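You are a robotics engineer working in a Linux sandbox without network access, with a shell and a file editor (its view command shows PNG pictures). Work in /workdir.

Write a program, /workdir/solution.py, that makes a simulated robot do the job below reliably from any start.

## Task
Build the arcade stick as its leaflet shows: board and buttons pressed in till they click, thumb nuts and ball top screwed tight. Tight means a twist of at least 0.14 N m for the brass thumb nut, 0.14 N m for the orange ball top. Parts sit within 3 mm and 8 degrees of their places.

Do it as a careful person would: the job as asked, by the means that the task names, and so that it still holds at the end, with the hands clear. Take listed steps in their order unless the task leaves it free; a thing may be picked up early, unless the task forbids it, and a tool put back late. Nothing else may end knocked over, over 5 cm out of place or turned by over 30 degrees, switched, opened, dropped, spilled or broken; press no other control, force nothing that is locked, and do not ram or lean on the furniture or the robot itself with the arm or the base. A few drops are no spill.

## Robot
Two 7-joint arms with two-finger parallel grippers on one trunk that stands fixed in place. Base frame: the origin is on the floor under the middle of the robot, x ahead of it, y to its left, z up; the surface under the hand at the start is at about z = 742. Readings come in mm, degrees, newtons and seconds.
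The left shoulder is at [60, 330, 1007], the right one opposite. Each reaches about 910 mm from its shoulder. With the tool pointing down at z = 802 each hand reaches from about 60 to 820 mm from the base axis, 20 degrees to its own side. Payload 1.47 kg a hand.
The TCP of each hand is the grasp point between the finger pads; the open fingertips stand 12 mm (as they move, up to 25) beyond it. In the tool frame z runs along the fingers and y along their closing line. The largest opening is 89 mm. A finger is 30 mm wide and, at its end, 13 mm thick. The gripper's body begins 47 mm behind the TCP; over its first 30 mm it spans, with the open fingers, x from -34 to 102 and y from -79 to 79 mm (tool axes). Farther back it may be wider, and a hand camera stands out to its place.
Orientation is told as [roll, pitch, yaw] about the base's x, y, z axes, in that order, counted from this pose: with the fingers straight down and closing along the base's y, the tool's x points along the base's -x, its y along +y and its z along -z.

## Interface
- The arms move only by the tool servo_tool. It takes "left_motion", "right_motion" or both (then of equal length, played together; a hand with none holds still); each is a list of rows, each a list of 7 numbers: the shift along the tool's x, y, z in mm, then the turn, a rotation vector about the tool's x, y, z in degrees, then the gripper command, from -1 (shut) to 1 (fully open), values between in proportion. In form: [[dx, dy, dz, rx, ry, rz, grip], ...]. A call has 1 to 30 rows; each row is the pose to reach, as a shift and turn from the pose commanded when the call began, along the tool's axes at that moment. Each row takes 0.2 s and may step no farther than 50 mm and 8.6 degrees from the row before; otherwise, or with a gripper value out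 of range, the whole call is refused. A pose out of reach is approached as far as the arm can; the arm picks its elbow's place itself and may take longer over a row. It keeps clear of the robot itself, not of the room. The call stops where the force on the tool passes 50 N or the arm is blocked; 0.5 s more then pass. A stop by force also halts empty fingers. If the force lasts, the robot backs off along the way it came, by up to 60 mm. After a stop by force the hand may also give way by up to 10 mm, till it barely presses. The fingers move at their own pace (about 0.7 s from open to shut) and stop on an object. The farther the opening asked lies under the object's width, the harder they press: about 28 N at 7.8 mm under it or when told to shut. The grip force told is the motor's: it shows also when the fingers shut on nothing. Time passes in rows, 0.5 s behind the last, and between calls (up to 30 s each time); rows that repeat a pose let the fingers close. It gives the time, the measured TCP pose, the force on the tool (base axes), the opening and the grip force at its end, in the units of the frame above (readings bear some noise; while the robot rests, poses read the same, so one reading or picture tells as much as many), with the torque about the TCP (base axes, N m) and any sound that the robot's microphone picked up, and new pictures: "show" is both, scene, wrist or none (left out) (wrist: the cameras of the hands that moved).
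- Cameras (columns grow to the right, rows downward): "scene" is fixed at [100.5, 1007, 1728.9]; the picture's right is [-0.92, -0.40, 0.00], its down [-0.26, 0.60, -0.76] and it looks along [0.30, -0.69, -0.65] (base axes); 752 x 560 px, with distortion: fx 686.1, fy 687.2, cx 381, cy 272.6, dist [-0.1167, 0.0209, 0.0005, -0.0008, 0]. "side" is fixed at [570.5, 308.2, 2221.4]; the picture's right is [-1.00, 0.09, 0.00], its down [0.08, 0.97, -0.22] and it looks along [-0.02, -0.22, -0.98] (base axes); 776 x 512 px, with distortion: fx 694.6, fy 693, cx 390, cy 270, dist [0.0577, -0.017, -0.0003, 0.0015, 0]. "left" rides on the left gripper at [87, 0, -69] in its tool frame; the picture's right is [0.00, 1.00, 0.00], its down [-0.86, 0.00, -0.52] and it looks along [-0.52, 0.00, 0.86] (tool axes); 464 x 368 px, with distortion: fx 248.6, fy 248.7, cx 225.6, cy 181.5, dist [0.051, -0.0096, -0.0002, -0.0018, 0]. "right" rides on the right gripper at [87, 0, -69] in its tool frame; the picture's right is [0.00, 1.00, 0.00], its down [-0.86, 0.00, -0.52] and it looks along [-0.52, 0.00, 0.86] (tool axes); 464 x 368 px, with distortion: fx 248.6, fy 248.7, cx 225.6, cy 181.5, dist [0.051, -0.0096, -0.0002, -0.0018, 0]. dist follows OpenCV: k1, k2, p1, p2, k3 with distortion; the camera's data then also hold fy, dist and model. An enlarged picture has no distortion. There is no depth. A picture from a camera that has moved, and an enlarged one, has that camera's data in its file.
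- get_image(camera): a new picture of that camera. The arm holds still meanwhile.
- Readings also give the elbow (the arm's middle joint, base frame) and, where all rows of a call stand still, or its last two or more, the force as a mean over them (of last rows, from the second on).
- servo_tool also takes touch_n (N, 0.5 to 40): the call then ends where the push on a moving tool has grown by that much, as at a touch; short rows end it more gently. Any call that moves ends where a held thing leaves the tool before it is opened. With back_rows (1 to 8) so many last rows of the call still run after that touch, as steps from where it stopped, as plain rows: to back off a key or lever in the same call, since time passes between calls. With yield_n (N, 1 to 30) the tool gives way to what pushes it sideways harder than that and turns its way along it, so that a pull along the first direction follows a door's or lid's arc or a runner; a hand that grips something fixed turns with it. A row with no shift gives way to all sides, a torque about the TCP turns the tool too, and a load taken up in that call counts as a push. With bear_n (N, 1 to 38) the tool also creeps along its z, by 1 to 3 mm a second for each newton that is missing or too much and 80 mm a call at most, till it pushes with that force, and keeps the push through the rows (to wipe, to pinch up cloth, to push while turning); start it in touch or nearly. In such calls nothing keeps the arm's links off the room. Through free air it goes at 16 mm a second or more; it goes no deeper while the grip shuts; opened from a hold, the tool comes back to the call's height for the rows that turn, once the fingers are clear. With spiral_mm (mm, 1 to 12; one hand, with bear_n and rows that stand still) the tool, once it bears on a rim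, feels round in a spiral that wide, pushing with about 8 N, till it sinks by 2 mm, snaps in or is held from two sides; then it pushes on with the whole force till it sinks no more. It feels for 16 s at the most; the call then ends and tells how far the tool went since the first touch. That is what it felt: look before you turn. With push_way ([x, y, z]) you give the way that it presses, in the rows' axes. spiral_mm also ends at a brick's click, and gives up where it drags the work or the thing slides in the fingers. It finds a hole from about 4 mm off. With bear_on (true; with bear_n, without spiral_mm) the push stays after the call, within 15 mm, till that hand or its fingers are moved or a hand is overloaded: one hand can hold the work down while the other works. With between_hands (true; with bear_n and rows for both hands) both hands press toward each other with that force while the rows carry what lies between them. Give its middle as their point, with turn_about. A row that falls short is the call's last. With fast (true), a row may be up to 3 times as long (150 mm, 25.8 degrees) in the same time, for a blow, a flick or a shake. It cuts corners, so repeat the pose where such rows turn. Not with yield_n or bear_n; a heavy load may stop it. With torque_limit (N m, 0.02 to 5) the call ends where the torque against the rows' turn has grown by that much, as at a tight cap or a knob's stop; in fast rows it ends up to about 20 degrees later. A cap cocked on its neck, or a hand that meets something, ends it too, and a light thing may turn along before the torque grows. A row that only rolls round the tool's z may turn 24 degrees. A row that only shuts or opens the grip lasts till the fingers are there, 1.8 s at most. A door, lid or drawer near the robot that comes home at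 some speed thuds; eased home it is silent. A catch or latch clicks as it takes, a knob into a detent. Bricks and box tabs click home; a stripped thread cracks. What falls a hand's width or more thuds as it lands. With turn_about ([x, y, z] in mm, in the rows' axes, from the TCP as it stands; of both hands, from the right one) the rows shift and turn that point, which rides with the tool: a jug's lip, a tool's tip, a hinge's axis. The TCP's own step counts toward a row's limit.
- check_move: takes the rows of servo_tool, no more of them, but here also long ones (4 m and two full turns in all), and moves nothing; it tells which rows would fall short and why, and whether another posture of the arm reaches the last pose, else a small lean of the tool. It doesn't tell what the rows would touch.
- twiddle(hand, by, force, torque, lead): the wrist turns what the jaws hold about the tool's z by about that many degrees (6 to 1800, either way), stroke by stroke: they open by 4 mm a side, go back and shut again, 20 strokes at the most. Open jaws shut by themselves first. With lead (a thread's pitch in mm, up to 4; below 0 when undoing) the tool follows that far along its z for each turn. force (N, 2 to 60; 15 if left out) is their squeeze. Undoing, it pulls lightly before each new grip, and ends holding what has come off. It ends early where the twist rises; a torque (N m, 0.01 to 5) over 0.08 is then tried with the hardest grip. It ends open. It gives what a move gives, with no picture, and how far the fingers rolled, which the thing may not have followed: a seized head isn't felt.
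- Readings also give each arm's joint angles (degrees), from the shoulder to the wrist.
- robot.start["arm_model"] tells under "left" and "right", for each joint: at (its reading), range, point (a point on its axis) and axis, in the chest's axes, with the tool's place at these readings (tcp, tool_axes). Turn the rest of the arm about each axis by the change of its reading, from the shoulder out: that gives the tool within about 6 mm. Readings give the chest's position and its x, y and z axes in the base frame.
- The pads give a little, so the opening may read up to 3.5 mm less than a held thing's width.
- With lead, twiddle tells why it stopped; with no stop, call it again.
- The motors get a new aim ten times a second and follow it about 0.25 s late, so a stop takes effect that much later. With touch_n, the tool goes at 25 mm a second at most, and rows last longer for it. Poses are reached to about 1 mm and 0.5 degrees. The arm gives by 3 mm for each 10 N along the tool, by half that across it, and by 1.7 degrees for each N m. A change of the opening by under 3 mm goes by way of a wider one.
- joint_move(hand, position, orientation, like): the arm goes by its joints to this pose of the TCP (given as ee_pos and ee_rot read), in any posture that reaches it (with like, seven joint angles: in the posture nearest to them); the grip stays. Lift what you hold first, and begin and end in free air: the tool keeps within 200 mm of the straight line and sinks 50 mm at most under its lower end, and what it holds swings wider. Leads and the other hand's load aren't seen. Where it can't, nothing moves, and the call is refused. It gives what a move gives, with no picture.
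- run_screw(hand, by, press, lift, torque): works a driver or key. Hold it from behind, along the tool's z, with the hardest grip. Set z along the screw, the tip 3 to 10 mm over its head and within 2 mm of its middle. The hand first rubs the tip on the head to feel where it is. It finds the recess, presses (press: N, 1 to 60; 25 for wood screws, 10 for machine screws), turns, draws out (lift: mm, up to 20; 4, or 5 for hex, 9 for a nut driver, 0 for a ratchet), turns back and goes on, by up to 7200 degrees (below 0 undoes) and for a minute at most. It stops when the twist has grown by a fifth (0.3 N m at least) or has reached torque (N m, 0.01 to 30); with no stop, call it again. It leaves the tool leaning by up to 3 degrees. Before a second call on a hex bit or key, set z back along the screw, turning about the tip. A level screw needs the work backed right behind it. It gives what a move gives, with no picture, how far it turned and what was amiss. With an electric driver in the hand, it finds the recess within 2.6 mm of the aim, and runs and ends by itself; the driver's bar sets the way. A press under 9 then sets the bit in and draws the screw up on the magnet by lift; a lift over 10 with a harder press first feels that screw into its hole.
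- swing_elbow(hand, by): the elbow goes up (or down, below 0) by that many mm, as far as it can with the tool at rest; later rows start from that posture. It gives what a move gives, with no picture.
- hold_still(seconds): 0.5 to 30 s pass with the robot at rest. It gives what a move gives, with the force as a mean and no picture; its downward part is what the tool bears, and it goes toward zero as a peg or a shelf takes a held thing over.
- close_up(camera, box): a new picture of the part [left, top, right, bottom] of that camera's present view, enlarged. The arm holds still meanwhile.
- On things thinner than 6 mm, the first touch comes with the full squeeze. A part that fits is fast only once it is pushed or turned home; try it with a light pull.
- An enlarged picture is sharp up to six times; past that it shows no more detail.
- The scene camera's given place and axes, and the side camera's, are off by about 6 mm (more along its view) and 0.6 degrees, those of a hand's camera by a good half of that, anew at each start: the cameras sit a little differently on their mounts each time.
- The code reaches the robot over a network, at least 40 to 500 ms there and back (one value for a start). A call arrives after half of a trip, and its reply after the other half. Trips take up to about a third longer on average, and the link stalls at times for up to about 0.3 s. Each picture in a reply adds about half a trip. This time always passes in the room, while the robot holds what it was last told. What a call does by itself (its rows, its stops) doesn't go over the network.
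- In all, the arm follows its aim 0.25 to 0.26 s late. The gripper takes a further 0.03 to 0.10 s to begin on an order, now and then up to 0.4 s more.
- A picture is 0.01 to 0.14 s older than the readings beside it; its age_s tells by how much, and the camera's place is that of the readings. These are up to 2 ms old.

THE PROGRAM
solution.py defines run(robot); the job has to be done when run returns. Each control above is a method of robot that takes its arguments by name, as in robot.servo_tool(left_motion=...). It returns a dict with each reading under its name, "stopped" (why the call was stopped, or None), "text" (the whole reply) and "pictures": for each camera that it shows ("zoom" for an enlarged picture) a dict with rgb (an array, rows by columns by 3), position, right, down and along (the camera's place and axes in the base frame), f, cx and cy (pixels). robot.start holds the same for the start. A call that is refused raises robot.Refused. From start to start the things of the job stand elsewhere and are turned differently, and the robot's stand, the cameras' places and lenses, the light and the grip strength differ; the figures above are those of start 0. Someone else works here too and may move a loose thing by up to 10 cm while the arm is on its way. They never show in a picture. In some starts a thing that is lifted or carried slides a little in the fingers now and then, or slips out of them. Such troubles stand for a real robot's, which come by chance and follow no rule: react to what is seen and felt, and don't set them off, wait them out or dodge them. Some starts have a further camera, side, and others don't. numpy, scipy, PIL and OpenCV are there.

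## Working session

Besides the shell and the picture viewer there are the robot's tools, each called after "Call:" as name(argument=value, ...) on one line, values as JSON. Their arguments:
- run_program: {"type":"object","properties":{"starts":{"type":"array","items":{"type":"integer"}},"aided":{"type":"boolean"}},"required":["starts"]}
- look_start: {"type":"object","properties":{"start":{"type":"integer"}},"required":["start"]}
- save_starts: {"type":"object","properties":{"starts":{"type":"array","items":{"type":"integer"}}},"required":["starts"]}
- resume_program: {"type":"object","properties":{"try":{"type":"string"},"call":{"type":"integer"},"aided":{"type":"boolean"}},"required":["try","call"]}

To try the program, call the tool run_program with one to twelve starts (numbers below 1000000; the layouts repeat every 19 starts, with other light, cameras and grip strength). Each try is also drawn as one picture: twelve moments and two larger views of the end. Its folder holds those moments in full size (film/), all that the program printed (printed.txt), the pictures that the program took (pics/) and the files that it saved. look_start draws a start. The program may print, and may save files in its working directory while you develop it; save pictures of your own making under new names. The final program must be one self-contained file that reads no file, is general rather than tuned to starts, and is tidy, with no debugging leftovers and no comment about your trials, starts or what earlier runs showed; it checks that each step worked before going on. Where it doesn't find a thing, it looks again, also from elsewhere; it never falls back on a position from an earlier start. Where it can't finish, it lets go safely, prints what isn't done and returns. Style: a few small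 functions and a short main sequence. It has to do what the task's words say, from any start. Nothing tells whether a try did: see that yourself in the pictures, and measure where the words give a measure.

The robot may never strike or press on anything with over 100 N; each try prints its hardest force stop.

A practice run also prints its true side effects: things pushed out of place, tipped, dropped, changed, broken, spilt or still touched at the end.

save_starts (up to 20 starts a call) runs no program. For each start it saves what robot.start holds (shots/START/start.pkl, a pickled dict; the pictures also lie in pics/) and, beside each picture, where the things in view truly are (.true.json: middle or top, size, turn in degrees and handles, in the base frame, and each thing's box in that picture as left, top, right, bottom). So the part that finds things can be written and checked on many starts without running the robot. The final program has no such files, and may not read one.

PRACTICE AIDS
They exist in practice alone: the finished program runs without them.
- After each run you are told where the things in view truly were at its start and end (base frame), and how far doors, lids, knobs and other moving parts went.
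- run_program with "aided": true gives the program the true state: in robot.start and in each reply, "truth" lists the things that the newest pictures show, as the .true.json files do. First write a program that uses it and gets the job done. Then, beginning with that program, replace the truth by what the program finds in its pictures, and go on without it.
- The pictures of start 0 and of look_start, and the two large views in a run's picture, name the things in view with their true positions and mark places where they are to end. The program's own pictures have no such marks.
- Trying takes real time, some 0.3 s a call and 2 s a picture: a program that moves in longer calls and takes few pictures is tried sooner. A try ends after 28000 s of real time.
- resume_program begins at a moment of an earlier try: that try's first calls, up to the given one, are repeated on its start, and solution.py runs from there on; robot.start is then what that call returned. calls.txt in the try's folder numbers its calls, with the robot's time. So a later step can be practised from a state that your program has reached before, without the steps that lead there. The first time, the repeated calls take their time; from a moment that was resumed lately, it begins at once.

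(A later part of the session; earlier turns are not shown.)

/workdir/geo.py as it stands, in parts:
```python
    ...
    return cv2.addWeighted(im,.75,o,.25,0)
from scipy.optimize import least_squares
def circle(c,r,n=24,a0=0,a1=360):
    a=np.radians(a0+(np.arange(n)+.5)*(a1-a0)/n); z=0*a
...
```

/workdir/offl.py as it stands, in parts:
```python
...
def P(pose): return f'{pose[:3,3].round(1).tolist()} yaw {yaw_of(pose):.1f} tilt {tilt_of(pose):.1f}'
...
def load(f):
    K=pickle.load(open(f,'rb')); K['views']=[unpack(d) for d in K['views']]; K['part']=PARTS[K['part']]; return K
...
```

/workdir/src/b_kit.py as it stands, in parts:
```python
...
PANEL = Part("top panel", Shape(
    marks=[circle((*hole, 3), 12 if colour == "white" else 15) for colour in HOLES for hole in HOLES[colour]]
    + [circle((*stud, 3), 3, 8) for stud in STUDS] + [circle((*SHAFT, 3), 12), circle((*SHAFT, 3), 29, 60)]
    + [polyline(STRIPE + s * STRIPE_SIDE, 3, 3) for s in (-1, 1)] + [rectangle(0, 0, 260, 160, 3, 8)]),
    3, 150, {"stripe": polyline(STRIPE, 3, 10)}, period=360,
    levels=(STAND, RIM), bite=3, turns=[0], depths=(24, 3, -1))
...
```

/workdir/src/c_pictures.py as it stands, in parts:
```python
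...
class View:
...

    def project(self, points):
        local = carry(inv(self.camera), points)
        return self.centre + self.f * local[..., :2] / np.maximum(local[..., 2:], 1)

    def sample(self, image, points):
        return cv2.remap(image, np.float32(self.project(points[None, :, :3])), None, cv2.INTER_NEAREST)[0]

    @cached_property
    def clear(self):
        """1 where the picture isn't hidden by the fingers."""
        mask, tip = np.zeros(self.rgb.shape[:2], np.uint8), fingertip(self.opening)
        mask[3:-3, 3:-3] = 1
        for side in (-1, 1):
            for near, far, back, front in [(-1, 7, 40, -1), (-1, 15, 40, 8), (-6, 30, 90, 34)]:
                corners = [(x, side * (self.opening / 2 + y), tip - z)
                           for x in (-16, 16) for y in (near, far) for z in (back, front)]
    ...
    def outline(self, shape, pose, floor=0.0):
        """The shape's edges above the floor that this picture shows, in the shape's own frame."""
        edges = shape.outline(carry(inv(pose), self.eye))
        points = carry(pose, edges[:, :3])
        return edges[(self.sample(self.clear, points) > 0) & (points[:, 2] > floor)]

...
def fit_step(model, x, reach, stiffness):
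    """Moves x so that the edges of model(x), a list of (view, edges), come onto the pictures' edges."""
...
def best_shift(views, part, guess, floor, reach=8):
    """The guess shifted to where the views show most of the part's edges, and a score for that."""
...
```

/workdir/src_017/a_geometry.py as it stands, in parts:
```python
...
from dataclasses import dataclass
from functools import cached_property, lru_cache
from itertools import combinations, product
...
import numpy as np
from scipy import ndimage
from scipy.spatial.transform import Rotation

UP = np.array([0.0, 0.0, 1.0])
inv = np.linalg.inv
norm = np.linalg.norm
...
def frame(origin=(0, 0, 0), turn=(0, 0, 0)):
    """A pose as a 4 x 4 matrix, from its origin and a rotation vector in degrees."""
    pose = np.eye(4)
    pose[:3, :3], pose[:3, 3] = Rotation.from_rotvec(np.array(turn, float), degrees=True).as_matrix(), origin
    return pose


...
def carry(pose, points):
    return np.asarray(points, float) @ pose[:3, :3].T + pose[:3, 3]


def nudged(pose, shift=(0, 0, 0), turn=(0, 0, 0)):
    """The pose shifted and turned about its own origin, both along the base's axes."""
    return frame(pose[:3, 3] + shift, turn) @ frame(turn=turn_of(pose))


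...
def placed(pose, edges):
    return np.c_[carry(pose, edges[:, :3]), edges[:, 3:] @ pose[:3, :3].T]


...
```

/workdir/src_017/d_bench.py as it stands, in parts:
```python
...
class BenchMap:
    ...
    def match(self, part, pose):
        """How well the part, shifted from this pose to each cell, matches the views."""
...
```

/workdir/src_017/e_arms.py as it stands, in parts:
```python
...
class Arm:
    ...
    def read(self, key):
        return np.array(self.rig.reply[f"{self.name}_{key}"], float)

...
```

View /workdir/v/a.png

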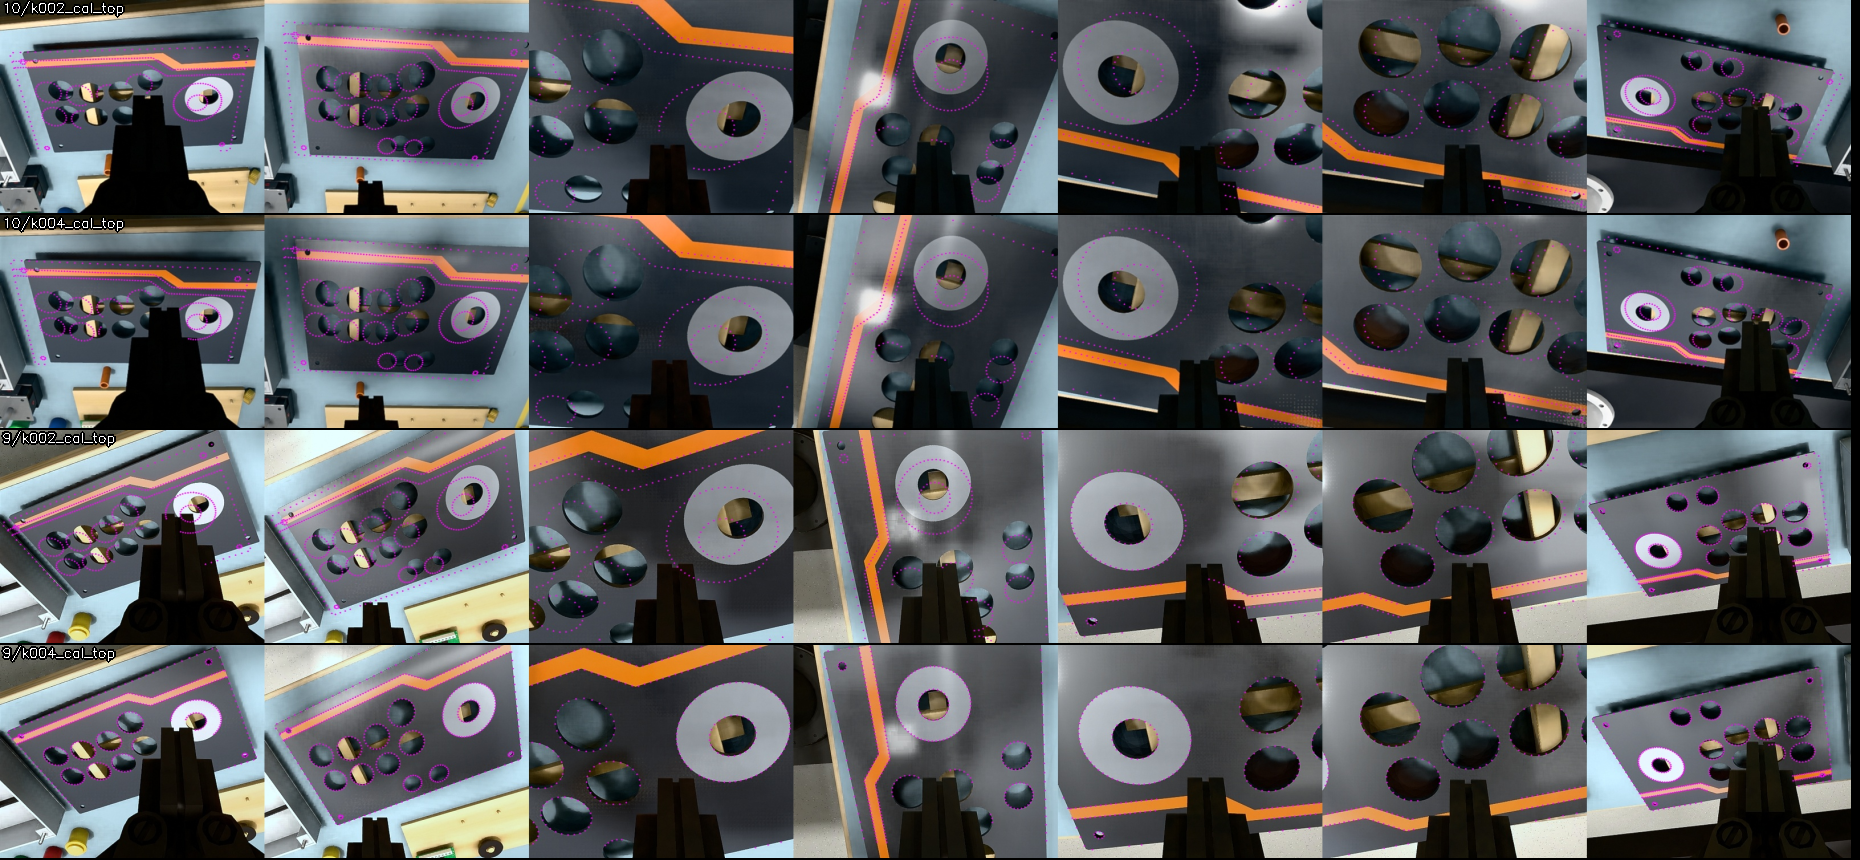

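```bash
cd /workdir && python3 - <<'E'
p='/workdir/src/c_pictures.py'; s=open(p).read()
s+='''def fit_mount(views, panel, spots):
    """Fits a camera's place on its hand to views of spots on the panel. Gives the panel's pose, and the match."""
    arm, mount = views[0].arm, views[0].arm.mount
    shown = [view.project(carry(best_shift([view], PANEL, panel, 0, 24)[0], spot)) for view, spot in zip(views, spots)]

    def pose_at(x):
        arm.mount = mount @ frame(x[3:6], x[6:])
        return nudged(panel, (*x[:2], 0), x[2] * UP)

    def misses(x):
        points = carry(pose_at(x), spots)
        offsets = [(view.project(point) - pixel) * 80 / view.f for view, point, pixel in zip(views, points, shown)]
        return np.r_[np.ravel(offsets), x / (30, 30, 1, 12, 12, 12, 0.3, 0.3, 0.3)]

    x = least_squares(misses, np.zeros(9), loss="soft_l1").x
    for reach in (6, 5, 4, 3, 2, 1.5, 1, 0.5, 0.3):
        pose = pose_at(x)
        seen = [(view, view.outline(PANEL.shape, pose)) for view in views]
        x, quality = fit_step(lambda x: [(view, placed(pose_at(x), edges)) for view, edges in seen if len(edges)],
                              x, reach, np.r_[[0.1] * 6, [10] * 3])
    return pose_at(x * (quality > 0.6)), quality


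'''
open(p,'w').write(s)
p='/workdir/src/a_geometry.py'; s=open(p).read()
s=s.replace("from scipy import ndimage\n","from scipy.optimize import least_squares\n").replace("cached_property, lru_cache","cached_property")
open(p,'w').write(s)
E
cat > t10.py <<'E'
exec(open('offl.py').read())
cv2.setNumThreads(1)
rng=np.random.default_rng(int(sys.argv[1]))
spots=[(0,0,3),(0,0,3),(-50,-15,3),(-50,-15,3),(-50,-15,3),(20,-20,3),(0,0,3)]
F=sorted(glob.glob('runs/017_start*/k00[23]_cal_top.pkl'))[int(sys.argv[1])::2]
for f in F:
    d=load(f); V=d['views']; arm=V[0].arm
    for v in V: v.arm=arm
    old=arm.mount; arm.mount=d['mount0']; t=time.time(); p,q=fit_mount(V,d['guess'],spots); m=arm.mount; o=f'{f[14:22]} {time.time()-t:.1f}s {q:.2f} {P(p)} d{(inv(old)@m)[:3,3]}'
    for k in range(8):
        arm.mount=m@frame(rng.normal(0,6,3),rng.normal(0,0.4,3)); p2,q2=fit_mount(V,nudged(p,(*rng.uniform(-11,11,2),0),rng.uniform(-2.5,2.5)*UP),spots); o+=f' {q2*100:.0f}'+('' if norm((arm.mount-m)[:3,3])<0.5 else '!')
    print(o,flush=True)
E
(timeout 500 python3 t10.py 0 > /tmp/a.txt 2>&1 & timeout 500 python3 t10.py 1 > /tmp/b.txt 2>&1; wait); cat /tmp/a.txt /tmp/b.txt
```

```text
0/k002_c 0.8s 0.88 [380.0, 115.0, 762.0] yaw -90.0 tilt 0.0 d[ 0.03  0.   -0.01] 88 88 88 88 88 88 88 88
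1/k002_c 0.8s 0.84 [305.0, 108.6, 762.0] yaw -85.3 tilt 0.0 d[-0.01 -0.01 -0.02] 84 84 84 84 84 85 85 85
10/k002_ 0.7s 0.81 [309.0, 119.4, 762.0] yaw -91.7 tilt 0.0 d[-2.63  0.71 -3.95] 81 81 81 81 81 81 81 81
11/k003_ 0.6s 0.88 [298.5, 6.9, 762.0] yaw -94.7 tilt 0.0 d[ 0.01  0.01 -0.  ] 88 88 88 88 88 88 88 88
12/k003_ 0.6s 0.84 [323.5, 186.6, 762.0] yaw -82.8 tilt 0.0 d[0.03 0.   0.01] 85 85 85 85 85 85 85 85
13/k003_ 0.6s 0.86 [308.8, 224.8, 762.0] yaw -97.1 tilt 0.0 d[-0.03 -0.03 -0.  ] 86 85 86 85 85 85 85 85
15/k003_ 0.6s 0.81 [311.4, 145.5, 762.0] yaw -98.4 tilt 0.0 d[ 0.   -0.03  0.01] 80 80 80 80 80 80 80 79
17/k003_ 0.7s 0.88 [353.8, 68.3, 762.0] yaw -97.1 tilt 0.0 d[ 0.01  0.03 -0.  ] 88 88 88 88 88 88 88 88
2/k003_c 0.6s 0.84 [357.6, 115.9, 762.0] yaw -98.6 tilt 0.0 d[0.01 0.01 0.01] 85 84 84 84 84 84 84 84
4/k003_c 0.5s 0.81 [448.4, 93.7, 762.0] yaw -89.7 tilt 0.0 d[-0.    0.    0.01] 81 81 81 81 81 81 80 80
5/k003_c 0.6s 0.81 [381.8, 63.8, 762.0] yaw -90.2 tilt 0.0 d[-0.01 -0.01 -0.01] 80 81 81 81 80 81 81 81
0/k003_c 0.7s 0.85 [380.0, 115.0, 762.0] yaw -90.0 tilt 0.0 d[0.02 0.01 0.01] 85 85 85 84 85 85 85 85
1/k003_c 0.7s 0.88 [305.1, 108.7, 762.0] yaw -85.5 tilt 0.0 d[ 0.01 -0.    0.  ] 88 88 88 88 87 88 88 88
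11/k002_ 0.7s 0.84 [298.5, 6.7, 762.0] yaw -94.7 tilt 0.0 d[ 0.01 -0.   -0.  ] 84 83 84 84 84 84 84 84
12/k002_ 0.7s 0.89 [323.6, 186.6, 762.0] yaw -82.6 tilt 0.0 d[ 0.   -0.    0.01] 89 88 89 89 89 89 89 88
13/k002_ 0.6s 0.85 [308.9, 224.6, 762.0] yaw -97.2 tilt 0.0 d[ 0.    0.   -0.02] 85 85 84 84 85 84 84 85
15/k002_ 0.5s 0.76 [311.5, 145.3, 762.0] yaw -98.4 tilt 0.0 d[ 0.01  0.   -0.02] 75 76 75 75 76 76 76 76
17/k002_ 0.6s 0.88 [353.8, 68.2, 762.0] yaw -97.1 tilt 0.0 d[ 0. -0. -0.] 89 89 89 90 89 89 89 89
2/k002_c 0.5s 0.88 [357.6, 115.8, 762.0] yaw -98.3 tilt 0.0 d[-0.02 -0.02 -0.01] 88 88 88 88 88 88 88 88
4/k002_c 0.6s 0.88 [448.5, 93.8, 762.0] yaw -89.6 tilt 0.0 d[-0.   -0.01  0.01] 88 88 88 88 88 88 88 88
5/k002_c 0.5s 0.80 [381.6, 63.8, 762.0] yaw -90.3 tilt 0.0 d[-0.02 -0.01  0.01] 80 80 80 80 80 80 80 80
9/k002_c 0.5s 0.90 [403.7, -35.7, 762.0] yaw -86.3 tilt 0.0 d[-4.04  4.77 -0.09] 90 90 90 90 90 90 90 90
```

```bash
cd /workdir && for s in 0 1 2 4 9 11 12 13 15 17; do grep -h "STEP\|lower<insert\|bear<insert" runs/017_start$s/log.txt | sed 's/ j\[[^]]*\]//; s/\[[0-9]*\] //; s/<insert<mount//; s/^ *//' | awk -v s=$s '/^STEP/{n=$3; next} {print s, n, $0}' | sed 's/\] \[[^]]*\] F/] F/' | cut -c1-230 | head -9; done; grep -n "STEP 2" -A 45 runs/017_start13/log.txt | grep -v "free " | tail -22 | cut -c1-250
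```

```text
0 lever t455 r lower [370.8, -82.9, 805.9] F[-1.1, 0.5, -0.2] o56.2 stopped in row 4 (right hand): the force on the tool changed by as much as was asked; the commanded pose now lies on the row's line, as far along as the tool got
0 lever t473 r bear<mount [369.5, -84.2, 796.7] F[6.0, -3.7, 5.9] o56.2 the right tool went since the first touch: [-1.4, -1.5, 0.5]
0 board t552 r lower [383.0, -205.0, 775.2] F[-2.6, 0.0, -0.7] o37.9 heard: snap | stopped in row 5 (right hand): the force on the tool changed by as much as was asked; the commanded pose now lies on the row's line, as far along a
0 top t650 l lower [371.3, -166.6, 814.3] F[0.5, -0.8, 0.7] o35.8 
0 thumb t949 l lower [442.2, -44.2, 828.9] F[1.4, -2.3, 1.8] o21.7 
0 thumb t1451 l lower [305.7, -45.9, 828.7] F[1.0, -0.3, 0.6] o21.7 stopped in row 6 (left hand): the force on the tool changed by as much as was asked; the commanded pose now lies on the row's line, as far along as the tool got
0 thumb t1556 r lower [444.2, -279.5, 835.8] F[-0.5, -0.5, 0.7] o21.9 stopped in row 5 (right hand): the force on the tool changed by as much as was asked; the commanded pose now lies on the row's line, as far along as the tool go
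0 thumb t1565 r bear<mount [442.0, -281.2, 828.1] F[0.8, -0.3, 0.5] o21.6 the right tool went since the first touch: [-1.6, -0.9, -0.7] | stopped in row 6 (right hand): it sank and bears again, or is held from two sides; the comma
0 thumb log(f'STEP {len(self.done)} {part.name} {place} t{self.rig.reply["t"]:.0f} [{time.time()-T0:.0f}]'); mount0(self,part,place); log('DONE',part.name,'case',P(self.case))
1 lever t269 l lower [343.2, -103.7, 796.3] F[0.5, 0.7, -0.2] o56.0 stopped in row 7 (left hand): the force on the tool changed by as much as was asked; the commanded pose now lies on the row's line, as far along as the tool got
1 board t354 r lower [346.3, -224.0, 772.3] F[0.2, -0.3, 5.6] o62.1 heard: snap
1 top t417 l lower [337.4, -186.3, 815.1] F[0.4, -0.8, -0.5] o35.4 stopped in row 11 (left hand): the force on the tool changed by as much as was asked; the commanded pose now lies on the row's line, as far along as the tool got
2 lever t251 r lower [376.3, -101.6, 806.0] F[1.3, -2.6, -1.2] o56.0 stopped in row 3 (right hand): the force on the tool changed by as much as was asked; the commanded pose now lies on the row's line, as far along as the tool got
2 lever t269 r bear<mount [376.2, -102.6, 796.6] F[-1.9, -11.5, 9.6] o56.0 the right tool went since the first touch: [0.1, -0.7, 0.3]
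2 board t330 r lower [394.1, -221.8, 780.6] F[-2.0, -2.5, 3.8] o38.1 stopped in row 5 (right hand): the force on the tool changed by as much as was asked; the commanded pose now lies on the row's line, as far along as the tool got
2 board t335 r bear<mount [392.9, -223.0, 776.2] F[-0.2, 0.0, 1.5] o38.1 the right tool went since the first touch: [-1.1, -1.0, -1.1] | heard: snap | stopped in row 6 (right hand): it sank and bears again, or is held from two sid
2 top t394 l lower [379.6, -186.1, 815.4] F[0.6, 0.0, 1.2] o34.9 
2 thumb t452 l lower [447.5, -62.3, 828.1] F[-0.8, 0.8, 0.3] o21.8 stopped in row 5 (left hand): the force on the tool changed by as much as was asked; the commanded pose now lies on the row's line, as far along as the tool got
2 thumb t2674 l lower [312.1, -66.2, 828.8] F[-0.7, 0.3, -0.2] o21.6 stopped in row 7 (left hand): the force on the tool changed by as much as was asked; the commanded pose now lies on the row's line, as far along as the tool got
2 thumb t3013 r lower [456.5, -296.4, 827.5] F[-0.2, 0.0, 0.4] o20.9 stopped in row 6 (right hand): the force on the tool changed by as much as was asked; the commanded pose now lies on the row's line, as far along as the tool got
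2 thumb t3095 r lower [320.9, -301.8, 829.1] F[-0.2, -0.8, 0.0] o21.6 stopped in row 6 (right hand): the force on the tool changed by as much as was asked; the commanded pose now lies on the row's line, as far along as the tool go
4 lever t250 r lower [466.1, -151.9, 795.5] F[-0.7, -1.0, 0.6] o56.0 stopped in row 7 (right hand): the force on the tool changed by as much as was asked; the commanded pose now lies on the row's line, as far along as the tool got
4 board t322 r lower [471.6, -271.7, 773.1] F[0.3, -0.3, -1.3] o62.0 heard: snap | stopped in row 5 (right hand): the force on the tool changed by as much as was asked; the commanded pose now lies on the row's line, as far along a
4 top t387 l lower [461.5, -234.0, 815.5] F[0.7, 0.2, 1.1] o34.4 
9 lever t381 r lower [412.6, -244.7, 796.7] F[0.3, -1.0, 0.6] o56.2 stopped in row 6 (right hand): the force on the tool changed by as much as was asked; the commanded pose now lies on the row's line, as far along as the tool got
9 board t450 r lower [432.0, -364.1, 772.0] F[1.0, -0.2, -0.3] o61.9 heard: snap | stopped in row 5 (right hand): the force on the tool changed by as much as was asked; the commanded pose now lies on the row's line, as far along a
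9 top t507 l lower [418.7, -327.9, 815.8] F[0.3, -0.5, 0.3] o34.6 
9 thumb log(f'STEP {len(self.done)} {part.name} {place} t{self.rig.reply["t"]:.0f} [{time.time()-T0:.0f}]'); mount0(self,part,place); log('DONE',part.name,'case',P(self.case))
11 lever t264 r lower [319.9, -203.2, 805.7] F[-0.1, -0.5, -0.1] o55.8 stopped in row 4 (right hand): the force on the tool changed by as much as was asked; the commanded pose now lies on the row's line, as far along as the tool g
11 lever t283 r bear<mount [316.7, -203.4, 796.1] F[-0.5, 0.8, 7.6] o55.8 the right tool went since the first touch: [-3.4, -0.3, 0.1]
11 lever t330 r lower [320.4, -203.5, 808.4] F[0.5, 0.0, -1.3] o56.1 stopped in row 3 (right hand): the force on the tool changed by as much as was asked; the commanded pose now lies on the row's line, as far along as the tool got
11 lever t338 r bear<mount [317.3, -203.5, 797.3] F[0.3, -0.7, -0.1] o56.1 the right tool went since the first touch: [-3.5, -0.2, -10.8] | stopped in row 6 (right hand): it sank and bears again, or is held from two sides; the com
11 board t403 r lower [325.1, -323.5, 772.4] F[-0.7, -0.7, 2.5] o61.9 stopped in row 5 (right hand): the force on the tool changed by as much as was asked; the commanded pose now lies on the row's line, as far along as the tool go
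11 top t469 l lower [314.7, -286.2, 815.3] F[-1.1, 0.4, 1.7] o34.8 
11 thumb t537 l lower [390.2, -167.7, 827.9] F[0.6, -0.3, 0.1] o22.0 stopped in row 6 (left hand): the force on the tool changed by as much as was asked; the commanded pose now lies on the row's line, as far along as the tool got
11 thumb t1108 l lower [254.2, -163.0, 828.4] F[-1.5, 0.7, 2.8] o21.5 
11 thumb t1272 r lower [383.5, -402.2, 835.4] F[-0.6, -0.7, 0.4] o21.6 stopped in row 5 (right hand): the force on the tool changed by as much as was asked; the commanded pose now lies on the row's line, as far along as the tool g
12 lever t243 r lower [314.4, -288.1, 805.8] F[-1.7, -0.1, -0.6] o56.0 stopped in row 4 (right hand): the force on the tool changed by as much as was asked; the commanded pose now lies on the row's line, as far along as the tool g
12 lever t246 r bear<mount [312.6, -288.9, 796.0] F[0.9, -0.3, 1.6] o56.0 the right tool went since the first touch: [-1.6, -0.7, -10.0] | stopped in row 6 (right hand): it sank and bears again, or is held from two sides; the comm
13 lever t427 r lower [335.6, -141.2, 805.6] F[-0.3, -0.1, -1.6] o56.0 stopped in row 5 (right hand): the force on the tool changed by as much as was asked; the commanded pose now lies on the row's line, as far along as the tool g
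13 lever t430 r bear<mount [334.6, -142.1, 795.5] F[-0.2, 0.6, -0.1] o56.0 the right tool went since the first touch: [-1.1, -1.2, -9.6] | stopped in row 6 (right hand): it sank and bears again, or is held from two sides; the comm
13 board t747 r lower [327.2, -20.4, 783.6] F[-0.1, -1.7, 1.9] o52.0 stopped in row 5 (right hand): the force on the tool changed by as much as was asked; the commanded pose now lies on the row's line, as far along as the tool got
13 board t765 r bear<mount [327.8, -20.9, 780.8] F[-0.3, -1.2, 8.0] o52.0 the right tool went since the first touch: [0.5, -0.4, -2.5]
15 lever t250 l lower [308.9, -124.4, 796.6] F[0.7, 1.3, -0.1] o55.9 stopped in row 7 (left hand): the force on the tool changed by as much as was asked; the commanded pose now lies on the row's line, as far along as the tool got
15 board t320 r lower [317.7, -245.2, 773.4] F[-1.6, -0.2, 5.6] o62.1 heard: snap
15 top t375 l lower [306.1, -208.0, 815.9] F[0.0, 0.1, 2.0] o34.4 
15 thumb t642 l lower [382.3, -88.2, 827.2] F[0.4, 0.1, -0.6] o21.1 stopped in row 6 (left hand): the force on the tool changed by as much as was asked; the commanded pose now lies on the row's line, as far along as the tool got
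17 lever t258 l lower [358.7, -140.1, 804.8] F[-0.1, 0.1, -1.1] o55.9 stopped in row 5 (left hand): the force on the tool changed by as much as was asked; the commanded pose now lies on the row's line, as far along as the tool got
17 lever t276 l bear<mount [357.9, -139.6, 795.1] F[-6.9, 5.8, 10.2] o55.9 the left tool went since the first touch: [-0.8, 0.3, -0.8]
17 board t345 r lower [372.2, -260.2, 776.0] F[-1.3, -0.3, 3.8] o37.9 heard: snap
17 top t404 l lower [360.1, -223.3, 814.9] F[0.9, -0.5, 0.2] o34.8 
17 thumb t464 l lower [429.5, -100.0, 827.5] F[0.5, -0.4, 0.5] o21.7 stopped in row 6 (left hand): the force on the tool changed by as much as was asked; the commanded pose now lies on the row's line, as far along as the tool got
315-    t853 [2649] r settle<close_on<take [305.8, 213.3, 798.0] [0.1, 45.3, -40.8] F[0.1, 0.4, 0.4] o25.6 j[35, 40, 21, 101, 44, 49, -120] 
316-    t855 [2652] r settle<close_on<take [306.7, 212.9, 796.6] [0.3, 44.8, -40.7] F[-1.3, 0.8, -0.5] o25.6 j[35, 40, 21, 101, 44, 48, -120] 
317-    t857 [2656] r lower<close_on<take [306.4, 212.4, 784.9] [0.3, 44.8, -40.6] F[-0.2, 0.3, -0.7] o25.6 j[35, 42, 21, 100, 44, 48, -121] 
318-    t859 [2659] r work_fingers<close_on<take<mount [306.9, 213.3, 786.2] [-0.3, 44.8, -41.1] F[-0.5, -1.1, 4.0] o14.8 j[35, 42, 21, 100, 44, 48, -120] 
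319-    t862 [2664] r close_on<take<mount [306.5, 213.0, 815.5] [-0.4, 44.7, -41.1] F[0.4, -0.1, -0.1] o14.8 j[34, 38, 21, 101, 43, 50, -118] 
320-  k028_check_grasp_top q 0.87 [309.84, 224.0, 791.28] yaw -97.9 tilt 0.1 moved [1.16, -0.24, 0.0]
323-   options insert [(7, 'r', -123, 45)]
324-    t869 [2679] r travel<go_to_best<best [320.0, -39.8, 891.0] [-0.5, 45.0, -123.7] F[-0.3, -0.1, -1.6] o14.6 j[29, -22, 28, 159, 122, 10, -116] 
325-    t871 [2683] r travel<go_to_best<best [321.4, -41.4, 881.6] [-0.6, 45.0, -123.8] F[0.7, 0.0, -1.0] o0.0 j[25, -20, 31, 159, 126, 11, -120] stopped in row 2 (right hand): the held thing left the tool; the commanded pose is now the measured one
326-SETBACK the right hand didn't get there: stopped in row 2 (right hand): the held thing left the tool; the commanded pose is now the measured one
327-    t876 [2689] r park<use<scan [347.7, -517.9, 1008.8] [0.2, 0.1, -103.2] F[0.1, 0.0, -0.5] o0.0 j[-15, -27, -15, 135, -7, 72, -103] 
328-    t880 [2694] l scan<scan<survey [389.3, 449.4, 987.6] [0.2, -0.2, 58.0] F[-0.4, -0.4, 0.4] o0.0 j[-11, -24, -8, 137, -4, 67, -138] 
329-    t885 [2703] l scan<scan<survey [389.8, 250.7, 986.3] [-0.3, 0.2, 24.3] F[0.5, 0.2, -0.1] o0.0 j[7, -26, 6, 139, 3, 68, -145] 
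330-    t890 [2711] l scan<scan<survey [390.5, 49.7, 986.6] [0.2, 0.0, -2.3] F[-0.6, 0.9, -1.0] o0.0 j[20, -8, 19, 122, 3, 66, -144] 
331-    t895 [2719] l scan<scan<survey [569.6, 50.9, 988.3] [-0.1, -0.1, 9.2] F[-0.8, 0.2, -0.3] o0.0 j[17, 22, 15, 86, -6, 73, -139] 
332-    t900 [2727] l scan<scan<survey [571.6, 249.9, 986.8] [-0.1, 0.0, 29.1] F[-0.3, -0.1, -0.3] o0.0 j[3, 8, 6, 104, -1, 68, -141] 
333-    t905 [2735] l scan<scan<survey [566.7, 449.7, 986.2] [0.0, 0.1, 51.1] F[-0.3, -0.6, -0.1] o0.0 j[-10, 9, -4, 103, 1, 68, -143] 
334-    t912 [2746] l scan<scan<survey [572.2, 449.5, 988.2] [0.1, 0.1, -162.1] F[0.3, -0.5, 0.3] o0.0 j[-1, 10, -13, 101, 3, 69, 3] 
335-    t914 [2749] l scan<scan<survey [570.3, 450.1, 987.1] [-0.3, -0.3, -146.7] F[-0.4, 0.2, -0.7] o0.0 j[0, 10, -14, 101, 3, 69, 18] 
336-    t919 [2758] l scan<scan<survey [568.1, 249.9, 987.1] [-0.4, 0.2, -168.7] F[-0.3, 0.4, -0.5] o0.0 j[12, 8, -3, 104, 0, 68, 20] 
337-    t924 [2768] l scan<scan<survey [570.5, 49.1, 987.8] [0.3, 0.3, 170.9] F[0.9, -0.2, 0.7] o0.0 j[23, 21, 7, 86, -2, 72, 21] 
338-    t929 [2778] l scan<scan<survey [391.3, 50.7, 988.4] [0.2, -0.2, 160.0] F[-0.9, -0.2, 0.1] o0.0 j[27, -8, 12, 122, 2, 66, 18] 
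```

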